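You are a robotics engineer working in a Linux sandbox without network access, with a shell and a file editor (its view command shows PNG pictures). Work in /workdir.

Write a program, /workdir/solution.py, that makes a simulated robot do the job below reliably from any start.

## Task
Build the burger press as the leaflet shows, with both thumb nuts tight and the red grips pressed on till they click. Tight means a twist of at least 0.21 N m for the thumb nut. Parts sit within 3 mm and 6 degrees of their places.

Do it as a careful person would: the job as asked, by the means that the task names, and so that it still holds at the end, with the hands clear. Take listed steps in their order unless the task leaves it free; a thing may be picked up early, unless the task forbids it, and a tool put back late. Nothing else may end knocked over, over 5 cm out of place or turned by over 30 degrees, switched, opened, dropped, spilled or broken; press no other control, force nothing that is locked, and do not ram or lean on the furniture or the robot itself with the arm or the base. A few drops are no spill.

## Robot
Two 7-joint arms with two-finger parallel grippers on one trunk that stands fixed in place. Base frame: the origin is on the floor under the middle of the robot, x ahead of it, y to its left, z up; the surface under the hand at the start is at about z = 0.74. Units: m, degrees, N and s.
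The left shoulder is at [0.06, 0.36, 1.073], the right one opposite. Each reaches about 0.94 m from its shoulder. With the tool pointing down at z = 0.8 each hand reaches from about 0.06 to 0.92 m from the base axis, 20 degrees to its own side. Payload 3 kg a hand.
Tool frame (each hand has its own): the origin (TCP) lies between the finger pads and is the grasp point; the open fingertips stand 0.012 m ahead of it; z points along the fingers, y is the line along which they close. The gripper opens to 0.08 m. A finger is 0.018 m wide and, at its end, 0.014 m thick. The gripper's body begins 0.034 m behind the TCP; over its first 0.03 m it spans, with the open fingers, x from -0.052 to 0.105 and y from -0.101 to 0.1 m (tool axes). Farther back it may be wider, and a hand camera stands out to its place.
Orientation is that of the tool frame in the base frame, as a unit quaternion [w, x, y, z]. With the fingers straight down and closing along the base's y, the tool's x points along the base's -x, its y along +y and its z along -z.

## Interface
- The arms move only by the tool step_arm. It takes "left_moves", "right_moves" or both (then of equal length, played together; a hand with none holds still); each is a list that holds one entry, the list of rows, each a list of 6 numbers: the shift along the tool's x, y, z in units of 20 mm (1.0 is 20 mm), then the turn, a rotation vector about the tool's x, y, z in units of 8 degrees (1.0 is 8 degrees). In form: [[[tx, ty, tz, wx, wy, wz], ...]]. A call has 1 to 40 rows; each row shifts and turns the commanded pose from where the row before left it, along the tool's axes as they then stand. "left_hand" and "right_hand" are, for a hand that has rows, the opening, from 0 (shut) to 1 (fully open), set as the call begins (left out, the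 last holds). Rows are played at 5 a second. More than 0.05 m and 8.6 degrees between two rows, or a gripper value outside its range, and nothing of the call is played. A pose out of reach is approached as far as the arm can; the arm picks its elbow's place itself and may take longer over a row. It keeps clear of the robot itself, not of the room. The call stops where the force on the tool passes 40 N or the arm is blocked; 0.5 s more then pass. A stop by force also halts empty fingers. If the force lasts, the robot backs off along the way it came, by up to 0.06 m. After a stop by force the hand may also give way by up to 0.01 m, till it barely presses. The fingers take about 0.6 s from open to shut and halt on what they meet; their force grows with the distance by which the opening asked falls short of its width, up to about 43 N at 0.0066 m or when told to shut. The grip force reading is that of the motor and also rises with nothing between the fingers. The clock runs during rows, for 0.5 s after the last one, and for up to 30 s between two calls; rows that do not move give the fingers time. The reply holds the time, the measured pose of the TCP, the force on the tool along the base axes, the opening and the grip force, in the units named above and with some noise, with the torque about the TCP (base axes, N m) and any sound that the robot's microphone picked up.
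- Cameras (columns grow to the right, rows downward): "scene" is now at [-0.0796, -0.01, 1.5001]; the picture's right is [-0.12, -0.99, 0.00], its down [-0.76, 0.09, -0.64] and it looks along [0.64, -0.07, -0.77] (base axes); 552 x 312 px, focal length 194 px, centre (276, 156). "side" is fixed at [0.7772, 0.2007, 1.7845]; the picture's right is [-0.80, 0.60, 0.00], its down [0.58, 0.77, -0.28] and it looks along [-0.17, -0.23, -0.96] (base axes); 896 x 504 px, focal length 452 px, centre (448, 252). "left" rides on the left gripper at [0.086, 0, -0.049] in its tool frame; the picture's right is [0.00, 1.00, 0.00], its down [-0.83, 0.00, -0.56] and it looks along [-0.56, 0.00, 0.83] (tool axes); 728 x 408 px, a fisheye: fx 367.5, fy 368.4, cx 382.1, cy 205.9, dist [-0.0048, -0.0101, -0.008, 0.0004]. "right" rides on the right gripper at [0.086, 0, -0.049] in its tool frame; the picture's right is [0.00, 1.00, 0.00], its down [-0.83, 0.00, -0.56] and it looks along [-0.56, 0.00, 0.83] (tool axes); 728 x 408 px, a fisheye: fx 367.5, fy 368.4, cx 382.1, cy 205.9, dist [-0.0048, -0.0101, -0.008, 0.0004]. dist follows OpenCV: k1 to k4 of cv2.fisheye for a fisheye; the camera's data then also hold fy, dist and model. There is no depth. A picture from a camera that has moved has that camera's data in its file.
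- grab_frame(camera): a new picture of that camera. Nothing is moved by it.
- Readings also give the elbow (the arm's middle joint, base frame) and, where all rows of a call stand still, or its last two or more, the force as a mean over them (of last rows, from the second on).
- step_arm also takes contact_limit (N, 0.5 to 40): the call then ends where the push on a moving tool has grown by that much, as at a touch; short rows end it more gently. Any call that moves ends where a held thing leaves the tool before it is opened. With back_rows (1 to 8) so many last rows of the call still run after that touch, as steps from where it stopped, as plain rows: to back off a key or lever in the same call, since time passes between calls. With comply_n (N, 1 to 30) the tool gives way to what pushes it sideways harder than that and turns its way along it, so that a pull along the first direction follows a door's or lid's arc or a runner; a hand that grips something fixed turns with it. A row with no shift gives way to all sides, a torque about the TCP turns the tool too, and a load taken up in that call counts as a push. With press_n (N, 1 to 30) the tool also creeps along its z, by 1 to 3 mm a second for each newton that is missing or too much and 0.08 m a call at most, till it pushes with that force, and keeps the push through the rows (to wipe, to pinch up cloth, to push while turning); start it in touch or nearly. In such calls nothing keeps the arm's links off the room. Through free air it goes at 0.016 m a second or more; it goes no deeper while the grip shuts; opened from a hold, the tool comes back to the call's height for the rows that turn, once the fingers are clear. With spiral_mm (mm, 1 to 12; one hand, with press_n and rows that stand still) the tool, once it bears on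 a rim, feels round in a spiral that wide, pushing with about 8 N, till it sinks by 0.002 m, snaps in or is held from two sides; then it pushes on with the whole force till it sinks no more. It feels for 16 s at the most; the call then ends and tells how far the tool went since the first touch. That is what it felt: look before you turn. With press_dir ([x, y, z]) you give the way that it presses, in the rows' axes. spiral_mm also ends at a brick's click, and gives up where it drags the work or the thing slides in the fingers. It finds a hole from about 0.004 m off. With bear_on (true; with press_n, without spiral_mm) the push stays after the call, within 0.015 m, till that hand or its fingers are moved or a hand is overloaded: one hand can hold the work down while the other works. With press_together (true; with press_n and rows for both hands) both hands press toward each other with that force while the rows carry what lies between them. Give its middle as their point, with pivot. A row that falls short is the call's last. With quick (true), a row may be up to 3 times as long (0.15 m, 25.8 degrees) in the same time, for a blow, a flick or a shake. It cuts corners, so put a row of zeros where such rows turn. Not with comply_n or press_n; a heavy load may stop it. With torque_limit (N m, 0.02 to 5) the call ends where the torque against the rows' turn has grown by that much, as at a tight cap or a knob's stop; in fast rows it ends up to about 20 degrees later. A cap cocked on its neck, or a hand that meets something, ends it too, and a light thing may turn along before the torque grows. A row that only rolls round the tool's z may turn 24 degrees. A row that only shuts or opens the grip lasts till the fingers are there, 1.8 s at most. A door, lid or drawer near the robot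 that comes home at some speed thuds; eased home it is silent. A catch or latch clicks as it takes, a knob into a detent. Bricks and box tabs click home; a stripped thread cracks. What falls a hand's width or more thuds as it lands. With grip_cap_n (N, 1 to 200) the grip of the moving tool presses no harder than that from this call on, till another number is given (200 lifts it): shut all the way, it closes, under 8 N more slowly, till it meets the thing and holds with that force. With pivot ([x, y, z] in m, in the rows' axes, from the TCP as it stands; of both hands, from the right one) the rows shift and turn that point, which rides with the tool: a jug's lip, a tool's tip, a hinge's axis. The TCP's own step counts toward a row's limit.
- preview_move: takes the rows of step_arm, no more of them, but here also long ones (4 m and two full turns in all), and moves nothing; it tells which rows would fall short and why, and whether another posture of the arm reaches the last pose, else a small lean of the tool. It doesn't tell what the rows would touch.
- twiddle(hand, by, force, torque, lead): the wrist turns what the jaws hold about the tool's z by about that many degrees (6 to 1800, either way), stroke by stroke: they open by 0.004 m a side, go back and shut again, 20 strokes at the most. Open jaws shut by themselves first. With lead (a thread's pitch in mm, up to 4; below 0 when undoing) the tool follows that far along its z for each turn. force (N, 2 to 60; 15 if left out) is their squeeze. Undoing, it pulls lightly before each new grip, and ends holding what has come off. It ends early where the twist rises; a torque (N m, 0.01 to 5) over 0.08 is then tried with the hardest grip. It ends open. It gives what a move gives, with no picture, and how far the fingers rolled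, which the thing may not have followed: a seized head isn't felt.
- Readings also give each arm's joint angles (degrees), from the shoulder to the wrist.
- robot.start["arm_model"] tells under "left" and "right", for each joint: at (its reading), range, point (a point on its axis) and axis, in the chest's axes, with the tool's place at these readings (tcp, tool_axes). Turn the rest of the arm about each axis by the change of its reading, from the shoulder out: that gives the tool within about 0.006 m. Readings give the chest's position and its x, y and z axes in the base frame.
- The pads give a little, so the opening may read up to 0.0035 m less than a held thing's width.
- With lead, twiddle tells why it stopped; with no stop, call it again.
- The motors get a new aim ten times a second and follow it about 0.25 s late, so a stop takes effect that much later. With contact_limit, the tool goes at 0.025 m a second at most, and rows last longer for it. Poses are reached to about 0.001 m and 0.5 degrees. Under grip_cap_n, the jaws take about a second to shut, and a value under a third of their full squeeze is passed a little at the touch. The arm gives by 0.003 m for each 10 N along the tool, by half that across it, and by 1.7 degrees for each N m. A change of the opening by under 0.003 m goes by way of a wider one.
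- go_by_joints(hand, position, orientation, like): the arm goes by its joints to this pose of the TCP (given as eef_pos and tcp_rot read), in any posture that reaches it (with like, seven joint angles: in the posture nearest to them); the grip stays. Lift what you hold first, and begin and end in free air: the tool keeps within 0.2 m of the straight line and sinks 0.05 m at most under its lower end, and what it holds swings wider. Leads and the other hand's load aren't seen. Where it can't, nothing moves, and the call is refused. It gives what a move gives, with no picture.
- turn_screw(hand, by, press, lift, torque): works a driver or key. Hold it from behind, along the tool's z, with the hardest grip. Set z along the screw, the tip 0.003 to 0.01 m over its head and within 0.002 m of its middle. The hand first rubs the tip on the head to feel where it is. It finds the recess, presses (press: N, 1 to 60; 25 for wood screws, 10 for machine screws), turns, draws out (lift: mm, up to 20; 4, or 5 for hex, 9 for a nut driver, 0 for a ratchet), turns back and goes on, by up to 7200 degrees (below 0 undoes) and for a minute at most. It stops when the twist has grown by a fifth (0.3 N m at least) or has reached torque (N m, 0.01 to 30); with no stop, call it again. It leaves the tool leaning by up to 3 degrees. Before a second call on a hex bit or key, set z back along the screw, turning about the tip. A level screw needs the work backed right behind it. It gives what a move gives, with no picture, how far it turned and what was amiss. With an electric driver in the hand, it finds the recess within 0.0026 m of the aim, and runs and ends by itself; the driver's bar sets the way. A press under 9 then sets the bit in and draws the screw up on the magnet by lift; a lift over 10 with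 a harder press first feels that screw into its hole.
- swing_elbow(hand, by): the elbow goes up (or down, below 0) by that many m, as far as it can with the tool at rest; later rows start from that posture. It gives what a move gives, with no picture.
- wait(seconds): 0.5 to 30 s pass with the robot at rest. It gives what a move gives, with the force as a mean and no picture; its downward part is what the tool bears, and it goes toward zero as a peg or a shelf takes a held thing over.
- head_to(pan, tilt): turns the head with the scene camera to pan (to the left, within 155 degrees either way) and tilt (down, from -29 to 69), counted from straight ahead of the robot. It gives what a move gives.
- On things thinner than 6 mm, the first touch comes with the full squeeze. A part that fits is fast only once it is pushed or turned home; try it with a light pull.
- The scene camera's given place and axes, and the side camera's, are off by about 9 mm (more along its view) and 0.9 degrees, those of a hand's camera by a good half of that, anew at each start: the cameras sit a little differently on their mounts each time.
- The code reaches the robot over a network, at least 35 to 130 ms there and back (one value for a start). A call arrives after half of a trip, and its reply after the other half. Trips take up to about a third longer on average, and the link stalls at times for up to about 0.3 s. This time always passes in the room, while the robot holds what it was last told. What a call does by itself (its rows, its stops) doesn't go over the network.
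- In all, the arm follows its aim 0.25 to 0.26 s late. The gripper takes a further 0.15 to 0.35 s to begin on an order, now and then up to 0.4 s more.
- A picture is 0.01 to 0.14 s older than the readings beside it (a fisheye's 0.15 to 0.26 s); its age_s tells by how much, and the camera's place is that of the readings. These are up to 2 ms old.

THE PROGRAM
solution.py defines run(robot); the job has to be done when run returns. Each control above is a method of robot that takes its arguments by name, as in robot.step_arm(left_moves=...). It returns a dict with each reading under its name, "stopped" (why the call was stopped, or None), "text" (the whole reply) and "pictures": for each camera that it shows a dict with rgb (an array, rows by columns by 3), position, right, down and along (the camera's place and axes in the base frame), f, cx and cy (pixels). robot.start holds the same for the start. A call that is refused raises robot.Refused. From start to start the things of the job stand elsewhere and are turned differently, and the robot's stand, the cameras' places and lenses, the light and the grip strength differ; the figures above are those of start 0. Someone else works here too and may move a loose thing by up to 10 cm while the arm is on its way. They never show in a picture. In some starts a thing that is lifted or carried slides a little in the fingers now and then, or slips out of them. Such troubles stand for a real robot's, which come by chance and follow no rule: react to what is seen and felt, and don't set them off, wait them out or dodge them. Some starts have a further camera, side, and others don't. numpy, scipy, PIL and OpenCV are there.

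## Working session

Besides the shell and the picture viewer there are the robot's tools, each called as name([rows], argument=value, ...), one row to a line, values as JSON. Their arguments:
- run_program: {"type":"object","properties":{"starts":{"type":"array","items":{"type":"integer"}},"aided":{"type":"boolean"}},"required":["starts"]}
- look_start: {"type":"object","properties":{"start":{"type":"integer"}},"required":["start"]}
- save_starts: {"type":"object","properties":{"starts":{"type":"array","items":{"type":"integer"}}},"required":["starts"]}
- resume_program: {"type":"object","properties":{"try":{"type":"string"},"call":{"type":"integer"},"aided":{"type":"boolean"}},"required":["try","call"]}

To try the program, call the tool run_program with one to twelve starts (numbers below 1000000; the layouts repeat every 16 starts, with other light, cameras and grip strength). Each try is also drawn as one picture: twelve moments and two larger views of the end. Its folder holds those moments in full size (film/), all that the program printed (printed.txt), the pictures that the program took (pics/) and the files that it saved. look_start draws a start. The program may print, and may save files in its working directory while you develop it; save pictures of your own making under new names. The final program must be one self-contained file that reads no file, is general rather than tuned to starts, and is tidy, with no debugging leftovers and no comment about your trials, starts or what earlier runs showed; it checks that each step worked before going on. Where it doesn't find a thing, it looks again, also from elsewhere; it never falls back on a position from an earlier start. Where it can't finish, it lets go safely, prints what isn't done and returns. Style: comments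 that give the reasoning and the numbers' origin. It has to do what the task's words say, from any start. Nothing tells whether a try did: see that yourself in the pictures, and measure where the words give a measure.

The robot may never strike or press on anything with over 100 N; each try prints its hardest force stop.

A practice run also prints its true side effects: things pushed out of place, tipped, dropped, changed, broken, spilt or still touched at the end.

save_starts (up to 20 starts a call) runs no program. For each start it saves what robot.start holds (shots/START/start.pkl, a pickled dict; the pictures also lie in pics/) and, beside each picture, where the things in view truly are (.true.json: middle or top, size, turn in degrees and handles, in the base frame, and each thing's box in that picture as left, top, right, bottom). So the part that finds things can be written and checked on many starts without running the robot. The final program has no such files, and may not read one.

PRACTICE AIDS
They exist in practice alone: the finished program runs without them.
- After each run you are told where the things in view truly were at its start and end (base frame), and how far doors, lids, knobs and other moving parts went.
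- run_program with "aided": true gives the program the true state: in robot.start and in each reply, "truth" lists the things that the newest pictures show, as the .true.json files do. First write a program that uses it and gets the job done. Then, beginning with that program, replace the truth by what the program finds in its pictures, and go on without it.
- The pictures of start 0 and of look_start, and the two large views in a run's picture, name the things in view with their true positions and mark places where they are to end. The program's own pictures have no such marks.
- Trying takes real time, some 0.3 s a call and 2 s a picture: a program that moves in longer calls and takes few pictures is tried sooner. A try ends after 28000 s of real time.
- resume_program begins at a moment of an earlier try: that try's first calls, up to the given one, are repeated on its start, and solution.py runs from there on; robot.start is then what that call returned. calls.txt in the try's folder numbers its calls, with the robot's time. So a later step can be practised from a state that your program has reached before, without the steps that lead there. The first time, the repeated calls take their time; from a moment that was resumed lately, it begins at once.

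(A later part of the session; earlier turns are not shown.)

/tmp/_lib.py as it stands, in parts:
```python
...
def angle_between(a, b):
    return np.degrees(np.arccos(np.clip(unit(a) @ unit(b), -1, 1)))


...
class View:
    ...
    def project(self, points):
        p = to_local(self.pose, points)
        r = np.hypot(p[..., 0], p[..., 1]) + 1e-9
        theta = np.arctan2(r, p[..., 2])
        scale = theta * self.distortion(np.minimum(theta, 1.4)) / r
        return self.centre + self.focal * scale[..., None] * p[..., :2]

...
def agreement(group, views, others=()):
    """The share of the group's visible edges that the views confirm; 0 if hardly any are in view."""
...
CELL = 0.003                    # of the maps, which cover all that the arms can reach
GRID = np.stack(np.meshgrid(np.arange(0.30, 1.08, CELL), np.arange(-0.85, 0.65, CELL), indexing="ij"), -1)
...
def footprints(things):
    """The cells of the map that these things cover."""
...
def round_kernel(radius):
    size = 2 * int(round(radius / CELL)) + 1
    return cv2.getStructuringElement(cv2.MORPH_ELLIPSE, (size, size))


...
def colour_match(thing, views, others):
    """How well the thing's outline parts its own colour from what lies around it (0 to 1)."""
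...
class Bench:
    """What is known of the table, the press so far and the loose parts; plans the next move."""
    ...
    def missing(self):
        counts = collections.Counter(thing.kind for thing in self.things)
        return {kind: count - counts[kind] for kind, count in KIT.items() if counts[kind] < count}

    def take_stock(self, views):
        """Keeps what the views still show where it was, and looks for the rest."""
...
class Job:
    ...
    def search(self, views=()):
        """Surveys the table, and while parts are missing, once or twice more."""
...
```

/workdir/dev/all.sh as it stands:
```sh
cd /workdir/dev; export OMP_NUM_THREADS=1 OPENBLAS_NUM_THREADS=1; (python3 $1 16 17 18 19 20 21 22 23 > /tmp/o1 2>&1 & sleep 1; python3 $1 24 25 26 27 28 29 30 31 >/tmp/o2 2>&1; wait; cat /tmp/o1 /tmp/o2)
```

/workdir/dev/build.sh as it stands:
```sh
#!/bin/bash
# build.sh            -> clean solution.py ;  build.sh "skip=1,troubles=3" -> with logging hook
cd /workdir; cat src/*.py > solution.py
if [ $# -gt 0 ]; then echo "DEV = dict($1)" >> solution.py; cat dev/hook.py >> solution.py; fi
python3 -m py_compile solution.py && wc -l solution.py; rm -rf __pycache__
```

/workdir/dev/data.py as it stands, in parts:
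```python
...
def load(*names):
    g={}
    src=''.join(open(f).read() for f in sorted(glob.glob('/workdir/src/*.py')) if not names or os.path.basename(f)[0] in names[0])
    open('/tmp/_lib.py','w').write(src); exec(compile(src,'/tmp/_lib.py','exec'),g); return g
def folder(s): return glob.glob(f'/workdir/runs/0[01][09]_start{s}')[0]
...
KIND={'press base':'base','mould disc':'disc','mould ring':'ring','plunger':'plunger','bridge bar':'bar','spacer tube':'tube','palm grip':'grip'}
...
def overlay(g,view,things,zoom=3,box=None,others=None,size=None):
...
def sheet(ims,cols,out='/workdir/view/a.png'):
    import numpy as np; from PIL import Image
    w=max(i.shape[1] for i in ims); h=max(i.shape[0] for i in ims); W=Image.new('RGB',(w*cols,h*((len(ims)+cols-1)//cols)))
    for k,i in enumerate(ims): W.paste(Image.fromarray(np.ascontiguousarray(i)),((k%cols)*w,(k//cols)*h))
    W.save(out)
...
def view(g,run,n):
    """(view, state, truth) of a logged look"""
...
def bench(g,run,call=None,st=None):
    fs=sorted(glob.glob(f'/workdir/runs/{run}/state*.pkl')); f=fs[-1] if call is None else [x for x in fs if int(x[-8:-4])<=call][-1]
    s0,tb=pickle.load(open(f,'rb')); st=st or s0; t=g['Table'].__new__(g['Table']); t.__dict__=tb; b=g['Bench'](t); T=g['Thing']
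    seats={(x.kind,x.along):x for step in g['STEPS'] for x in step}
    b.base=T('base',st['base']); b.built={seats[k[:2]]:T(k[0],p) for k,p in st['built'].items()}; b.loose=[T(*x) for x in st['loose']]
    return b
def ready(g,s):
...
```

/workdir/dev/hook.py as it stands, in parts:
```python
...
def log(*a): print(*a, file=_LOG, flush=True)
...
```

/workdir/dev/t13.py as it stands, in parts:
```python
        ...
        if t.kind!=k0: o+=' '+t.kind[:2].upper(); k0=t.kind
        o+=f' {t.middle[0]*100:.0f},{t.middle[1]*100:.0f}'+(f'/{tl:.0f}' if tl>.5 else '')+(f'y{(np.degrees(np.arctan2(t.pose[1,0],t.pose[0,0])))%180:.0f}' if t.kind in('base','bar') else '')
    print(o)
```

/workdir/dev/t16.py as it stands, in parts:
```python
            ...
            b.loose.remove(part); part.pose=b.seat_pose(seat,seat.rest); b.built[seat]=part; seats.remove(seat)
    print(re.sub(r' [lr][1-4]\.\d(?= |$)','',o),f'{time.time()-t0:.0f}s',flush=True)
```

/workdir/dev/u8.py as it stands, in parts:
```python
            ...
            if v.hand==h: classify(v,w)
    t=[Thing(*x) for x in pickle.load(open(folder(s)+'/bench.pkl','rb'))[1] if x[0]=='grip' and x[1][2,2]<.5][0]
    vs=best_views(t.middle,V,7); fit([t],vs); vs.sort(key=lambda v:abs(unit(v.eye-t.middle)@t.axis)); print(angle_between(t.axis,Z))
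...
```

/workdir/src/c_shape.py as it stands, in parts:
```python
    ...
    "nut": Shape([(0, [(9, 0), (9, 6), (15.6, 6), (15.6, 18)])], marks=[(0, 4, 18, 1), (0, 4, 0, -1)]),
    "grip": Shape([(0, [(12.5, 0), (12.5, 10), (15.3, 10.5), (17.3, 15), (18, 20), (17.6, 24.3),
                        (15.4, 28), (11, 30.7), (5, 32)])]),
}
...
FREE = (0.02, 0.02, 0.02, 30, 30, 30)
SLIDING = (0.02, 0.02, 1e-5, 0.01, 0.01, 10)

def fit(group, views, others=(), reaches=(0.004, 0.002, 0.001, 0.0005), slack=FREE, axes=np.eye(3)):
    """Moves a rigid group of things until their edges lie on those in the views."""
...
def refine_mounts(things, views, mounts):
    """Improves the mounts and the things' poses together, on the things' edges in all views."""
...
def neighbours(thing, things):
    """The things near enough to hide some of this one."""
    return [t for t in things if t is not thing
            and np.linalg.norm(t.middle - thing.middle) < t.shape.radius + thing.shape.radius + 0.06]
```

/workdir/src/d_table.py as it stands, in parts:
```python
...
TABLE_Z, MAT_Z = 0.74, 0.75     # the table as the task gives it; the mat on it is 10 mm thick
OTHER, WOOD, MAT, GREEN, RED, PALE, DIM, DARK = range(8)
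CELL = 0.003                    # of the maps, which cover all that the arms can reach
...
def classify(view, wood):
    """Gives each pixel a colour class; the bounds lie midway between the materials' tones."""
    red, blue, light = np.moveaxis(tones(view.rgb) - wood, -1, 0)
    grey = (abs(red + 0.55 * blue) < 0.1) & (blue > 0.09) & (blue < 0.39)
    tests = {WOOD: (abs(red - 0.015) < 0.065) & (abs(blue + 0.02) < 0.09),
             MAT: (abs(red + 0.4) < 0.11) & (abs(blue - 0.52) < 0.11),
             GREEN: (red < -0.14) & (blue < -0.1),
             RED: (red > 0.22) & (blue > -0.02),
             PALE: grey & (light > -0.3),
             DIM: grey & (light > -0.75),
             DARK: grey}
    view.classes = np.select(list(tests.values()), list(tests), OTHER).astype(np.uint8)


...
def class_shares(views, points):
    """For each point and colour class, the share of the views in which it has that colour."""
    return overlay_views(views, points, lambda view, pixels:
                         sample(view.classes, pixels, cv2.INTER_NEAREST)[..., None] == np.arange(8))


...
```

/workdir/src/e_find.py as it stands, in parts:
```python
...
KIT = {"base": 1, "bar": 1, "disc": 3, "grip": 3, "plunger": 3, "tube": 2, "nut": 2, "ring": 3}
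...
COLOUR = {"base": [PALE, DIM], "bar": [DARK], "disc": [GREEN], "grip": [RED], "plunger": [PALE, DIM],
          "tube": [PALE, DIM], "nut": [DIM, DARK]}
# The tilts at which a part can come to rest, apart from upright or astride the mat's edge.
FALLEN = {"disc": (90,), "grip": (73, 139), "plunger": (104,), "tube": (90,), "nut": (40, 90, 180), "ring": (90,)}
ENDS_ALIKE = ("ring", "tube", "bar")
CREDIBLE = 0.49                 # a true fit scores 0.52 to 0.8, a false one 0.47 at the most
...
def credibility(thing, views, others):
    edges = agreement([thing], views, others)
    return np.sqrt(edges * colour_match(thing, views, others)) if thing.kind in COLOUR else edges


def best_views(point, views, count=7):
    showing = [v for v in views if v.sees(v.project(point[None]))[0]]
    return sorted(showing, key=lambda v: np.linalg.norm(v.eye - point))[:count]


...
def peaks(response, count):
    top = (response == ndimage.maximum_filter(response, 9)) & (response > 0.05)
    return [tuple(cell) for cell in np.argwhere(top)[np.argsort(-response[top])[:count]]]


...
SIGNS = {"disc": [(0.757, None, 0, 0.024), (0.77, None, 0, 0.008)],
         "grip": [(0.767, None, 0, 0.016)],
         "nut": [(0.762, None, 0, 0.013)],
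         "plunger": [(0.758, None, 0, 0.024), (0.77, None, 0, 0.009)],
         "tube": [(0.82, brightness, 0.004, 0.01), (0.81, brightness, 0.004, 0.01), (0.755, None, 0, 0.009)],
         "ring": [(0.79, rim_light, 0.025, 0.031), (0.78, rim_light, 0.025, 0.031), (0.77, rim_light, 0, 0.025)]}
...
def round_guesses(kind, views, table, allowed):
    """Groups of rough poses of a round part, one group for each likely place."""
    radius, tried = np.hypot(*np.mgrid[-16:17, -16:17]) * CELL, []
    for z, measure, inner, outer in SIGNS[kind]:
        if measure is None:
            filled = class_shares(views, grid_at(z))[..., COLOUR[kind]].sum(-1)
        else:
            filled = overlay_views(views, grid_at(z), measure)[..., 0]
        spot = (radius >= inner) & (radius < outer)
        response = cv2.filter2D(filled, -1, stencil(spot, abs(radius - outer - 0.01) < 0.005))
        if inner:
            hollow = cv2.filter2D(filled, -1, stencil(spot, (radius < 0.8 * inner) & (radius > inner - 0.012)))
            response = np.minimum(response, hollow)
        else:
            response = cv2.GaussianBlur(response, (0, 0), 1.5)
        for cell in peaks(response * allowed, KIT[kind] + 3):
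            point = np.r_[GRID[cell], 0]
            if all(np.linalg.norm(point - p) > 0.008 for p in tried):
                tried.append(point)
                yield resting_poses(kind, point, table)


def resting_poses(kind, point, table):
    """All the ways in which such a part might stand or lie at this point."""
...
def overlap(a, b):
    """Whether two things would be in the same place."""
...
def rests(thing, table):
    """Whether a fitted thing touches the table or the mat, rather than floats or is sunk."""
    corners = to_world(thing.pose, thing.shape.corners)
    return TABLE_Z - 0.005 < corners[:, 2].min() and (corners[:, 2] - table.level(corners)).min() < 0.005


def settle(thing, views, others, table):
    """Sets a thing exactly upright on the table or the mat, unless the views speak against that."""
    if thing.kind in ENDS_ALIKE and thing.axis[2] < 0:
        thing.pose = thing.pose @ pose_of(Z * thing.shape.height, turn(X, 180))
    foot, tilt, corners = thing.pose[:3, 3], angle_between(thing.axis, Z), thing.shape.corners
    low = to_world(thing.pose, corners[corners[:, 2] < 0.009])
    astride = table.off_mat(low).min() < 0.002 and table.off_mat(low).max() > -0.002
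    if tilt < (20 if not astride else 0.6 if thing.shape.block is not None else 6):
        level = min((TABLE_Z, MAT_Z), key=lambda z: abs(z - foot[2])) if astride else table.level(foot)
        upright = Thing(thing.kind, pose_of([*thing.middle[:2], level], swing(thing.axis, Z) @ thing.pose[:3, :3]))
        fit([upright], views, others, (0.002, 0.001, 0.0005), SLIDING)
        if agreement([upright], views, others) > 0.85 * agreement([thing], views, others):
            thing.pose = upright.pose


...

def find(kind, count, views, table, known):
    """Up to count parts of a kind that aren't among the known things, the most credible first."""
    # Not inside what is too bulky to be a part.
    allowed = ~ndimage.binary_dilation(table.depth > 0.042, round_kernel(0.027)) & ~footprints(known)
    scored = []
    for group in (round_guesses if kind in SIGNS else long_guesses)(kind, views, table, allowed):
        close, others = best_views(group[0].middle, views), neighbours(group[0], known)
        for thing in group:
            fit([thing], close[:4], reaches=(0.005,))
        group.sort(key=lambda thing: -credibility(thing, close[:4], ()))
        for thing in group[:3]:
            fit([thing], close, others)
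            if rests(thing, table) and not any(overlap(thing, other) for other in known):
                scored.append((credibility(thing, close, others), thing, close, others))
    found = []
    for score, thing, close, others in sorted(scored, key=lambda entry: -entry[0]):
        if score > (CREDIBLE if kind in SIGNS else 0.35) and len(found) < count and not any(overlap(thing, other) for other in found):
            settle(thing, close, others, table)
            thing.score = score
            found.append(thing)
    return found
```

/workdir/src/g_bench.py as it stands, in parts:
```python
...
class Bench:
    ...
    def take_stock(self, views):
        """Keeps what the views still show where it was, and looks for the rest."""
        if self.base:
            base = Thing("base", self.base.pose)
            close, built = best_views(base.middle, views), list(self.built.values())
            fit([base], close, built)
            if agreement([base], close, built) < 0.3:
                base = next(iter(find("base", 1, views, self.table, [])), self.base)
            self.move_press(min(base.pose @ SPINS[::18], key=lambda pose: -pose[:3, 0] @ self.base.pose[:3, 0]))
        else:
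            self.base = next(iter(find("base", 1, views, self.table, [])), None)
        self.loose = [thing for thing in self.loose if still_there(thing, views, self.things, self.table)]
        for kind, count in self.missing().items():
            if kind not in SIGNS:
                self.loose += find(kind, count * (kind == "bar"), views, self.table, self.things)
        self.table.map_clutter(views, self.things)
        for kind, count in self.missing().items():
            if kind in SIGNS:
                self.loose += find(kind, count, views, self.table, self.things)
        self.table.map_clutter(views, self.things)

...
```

View /workdir/view/a.png

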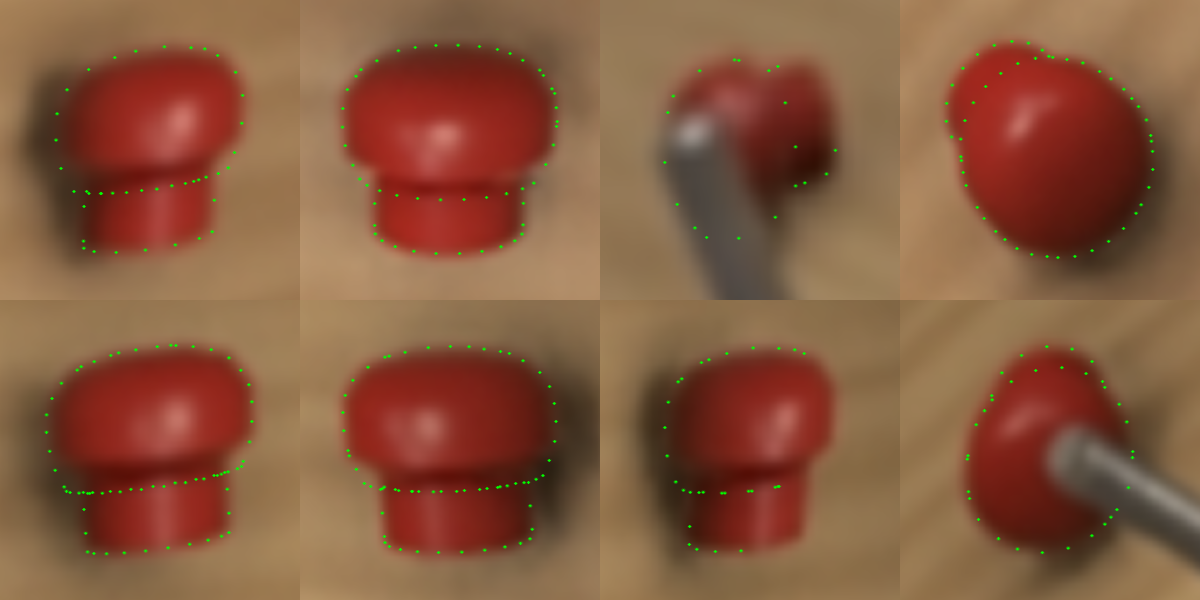

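```bash
cd /workdir; python3 - <<'EOF'
def sub(f,a,b,n=1):
    s=open(f).read(); assert a in s,(f,a); open(f,'w').write(s.replace(a,b,n))
sub('src/c_shape.py','''[(12.5, 0), (12.5, 10), (15.3, 10.5), (17.3, 15), (18, 20), (17.6, 24.3),
                        (15.4, 28), (11, 30.7), (5, 32)])]),''','''[(12.3, 0), (12.3, 13), (15.3, 13), (17.2, 16.5), (17.9, 20.5), (17.4, 24.3),
                        (15.2, 28), (11, 30.7), (5, 32)])], marks=[(0, 6, 0, -1)]),''')
sub('src/e_find.py','''"nut": [(0.762, None, 0, 0.013)],''','''"nut": [(0.762, None, 0, 0.013), (0.76, None, 0, 0.007)],''')
sub('src/e_find.py','''"grip": (73, 139)''','''"grip": (73, 139, 180)''')
sub('src/e_find.py','''    radius, tried = np.hypot(*np.mgrid[-16:17, -16:17]) * CELL, []
''','''    radius, ranked, tried = np.hypot(*np.mgrid[-16:17, -16:17]) * CELL, [], []
''')
sub('src/e_find.py','''        for cell in peaks(response * allowed, KIT[kind] + 3):
            point = np.r_[GRID[cell], 0]
            if all(np.linalg.norm(point - p) > 0.008 for p in tried):
                tried.append(point)
                yield resting_poses(kind, point, table)
''','''        ranked += enumerate(peaks(response * allowed, 12))
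    for _, cell in sorted(ranked):
        point = np.r_[GRID[cell], 0]
        if all(np.linalg.norm(point - p) > 0.008 for p in tried):
            tried.append(point)
            yield resting_poses(kind, point, table)
''')
sub('src/e_find.py','''    if tilt < (20 if not astride else 0.6 if thing.shape.block is not None else 6):
''','''    # Astride the mat's edge, a part leans by 10 mm over the width of its foot at the least.
    if tilt < ({"base": 0.6, "bar": 0.6, "grip": 20, "tube": 20}.get(thing.kind, 6) if astride else 20):
''')
s=open('src/e_find.py').read(); i=s.index('def find(kind')
s=s[:i]+'''def find(kind, count, views, table, known):
    """Up to count parts of a kind that aren't among the known things, the most credible first."""
    # Within reach, and not inside what is too bulky to be a part.
    allowed = (np.linalg.norm(GRID, axis=-1) < 1.08) & (abs(GRID[..., 0] - 0.65) < 0.32) & ~footprints(known)
    allowed &= ~ndimage.binary_dilation(table.depth > 0.042, round_kernel(0.027))
    scored = []
    for group in (round_guesses if kind in SIGNS else long_guesses)(kind, views, table, allowed):
        close, others = best_views(group[0].middle, views), neighbours(group[0], known)
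        for thing in group:
            fit([thing], close[:4], reaches=(0.005,))
        group.sort(key=lambda thing: -credibility(thing, close[:4], ()))
        for thing in group[:3]:
            fit([thing], close, others)
            if rests(thing, table) and not any(overlap(thing, other) for other in known):
                settle(thing, close, others, table)
                scored.append((credibility(thing, close, others), thing))
        if len(most_credible(scored, CREDIBLE + 0.1)) >= count:
            break
    return most_credible(scored, CREDIBLE if kind in SIGNS else 0.35)[:count]


def most_credible(scored, least):
    """The things that score at least this much, with only the best one at each place."""
    found = []
    for score, thing in sorted(scored, key=lambda entry: -entry[0]):
        if score > least and not any(overlap(thing, other) for other in found):
            found.append(thing)
    return found


'''
open('src/e_find.py','w').write(s)
EOF
cat > dev/t11.py <<'EOF'
from data import *
g=load(); globals().update(g); np.set_printoptions(suppress=True,linewidth=200)
for s in map(int,sys.argv[1:]):
    V,T,tb,m=ready(g,s); t0=time.time(); b=Bench(tb); b.take_stock(V); refine_mounts(b.things,V,m); b.take_stock(V); o=''
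    for t in b.things:
        k=t.kind; tr=[x for x in T if KIND[x['name']]==k]; e=min(tr,key=lambda x:np.linalg.norm(t.middle-x['centre'])) if tr else None
        tl=angle_between(t.axis,Z); bad=e and (np.linalg.norm(t.middle-e['centre'])>.002 or min(abs(tl-e['tilt']),abs(180-tl-e['tilt']) if k in ENDS_ALIKE else 99)>2)
        c=credibility(t,best_views(t.middle,V),neighbours(t,b.things))
        if bad or c<.57 or (tl>20): o+=(f' {k} {c:.2f}'+(f'/{tl:.0f}' if tl>.1 else '')+(f"!{np.round((t.middle-e['centre'])*1e3)}t{e['tilt']}" if bad else '')).replace('0.','.')
    print(s,f'{time.time()-t0:.0f}s',b.missing() or '',o,flush=True)
    pickle.dump((tb.__dict__,[(t.kind,t.pose) for t in b.things]),open(folder(s)+'/bench.pkl','wb'))
EOF
bash dev/all.sh t11.py
```

```text
16 30s {'nut': 1}  base .56/1
17 15s   base .55/0 grip .62/74
18 20s   base .55/0 tube .62/90 nut .53
19 17s   base .54/3 grip .58/71 nut .59/25
20 15s   base .50/2 tube .66/90
21 15s   base .56
22 22s   base .55 bar .56
23 21s  
24 23s   base .56/0 grip .64/139
25 22s   base .55/0
26 17s   base .57/0 disc .81/22
27 28s   base .52/3 ring .56
28 15s   base .55
29 16s   base .55/0
30 16s   base .52/0
31 26s   base .54 nut .56/43 nut .56/46 ring .54
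```

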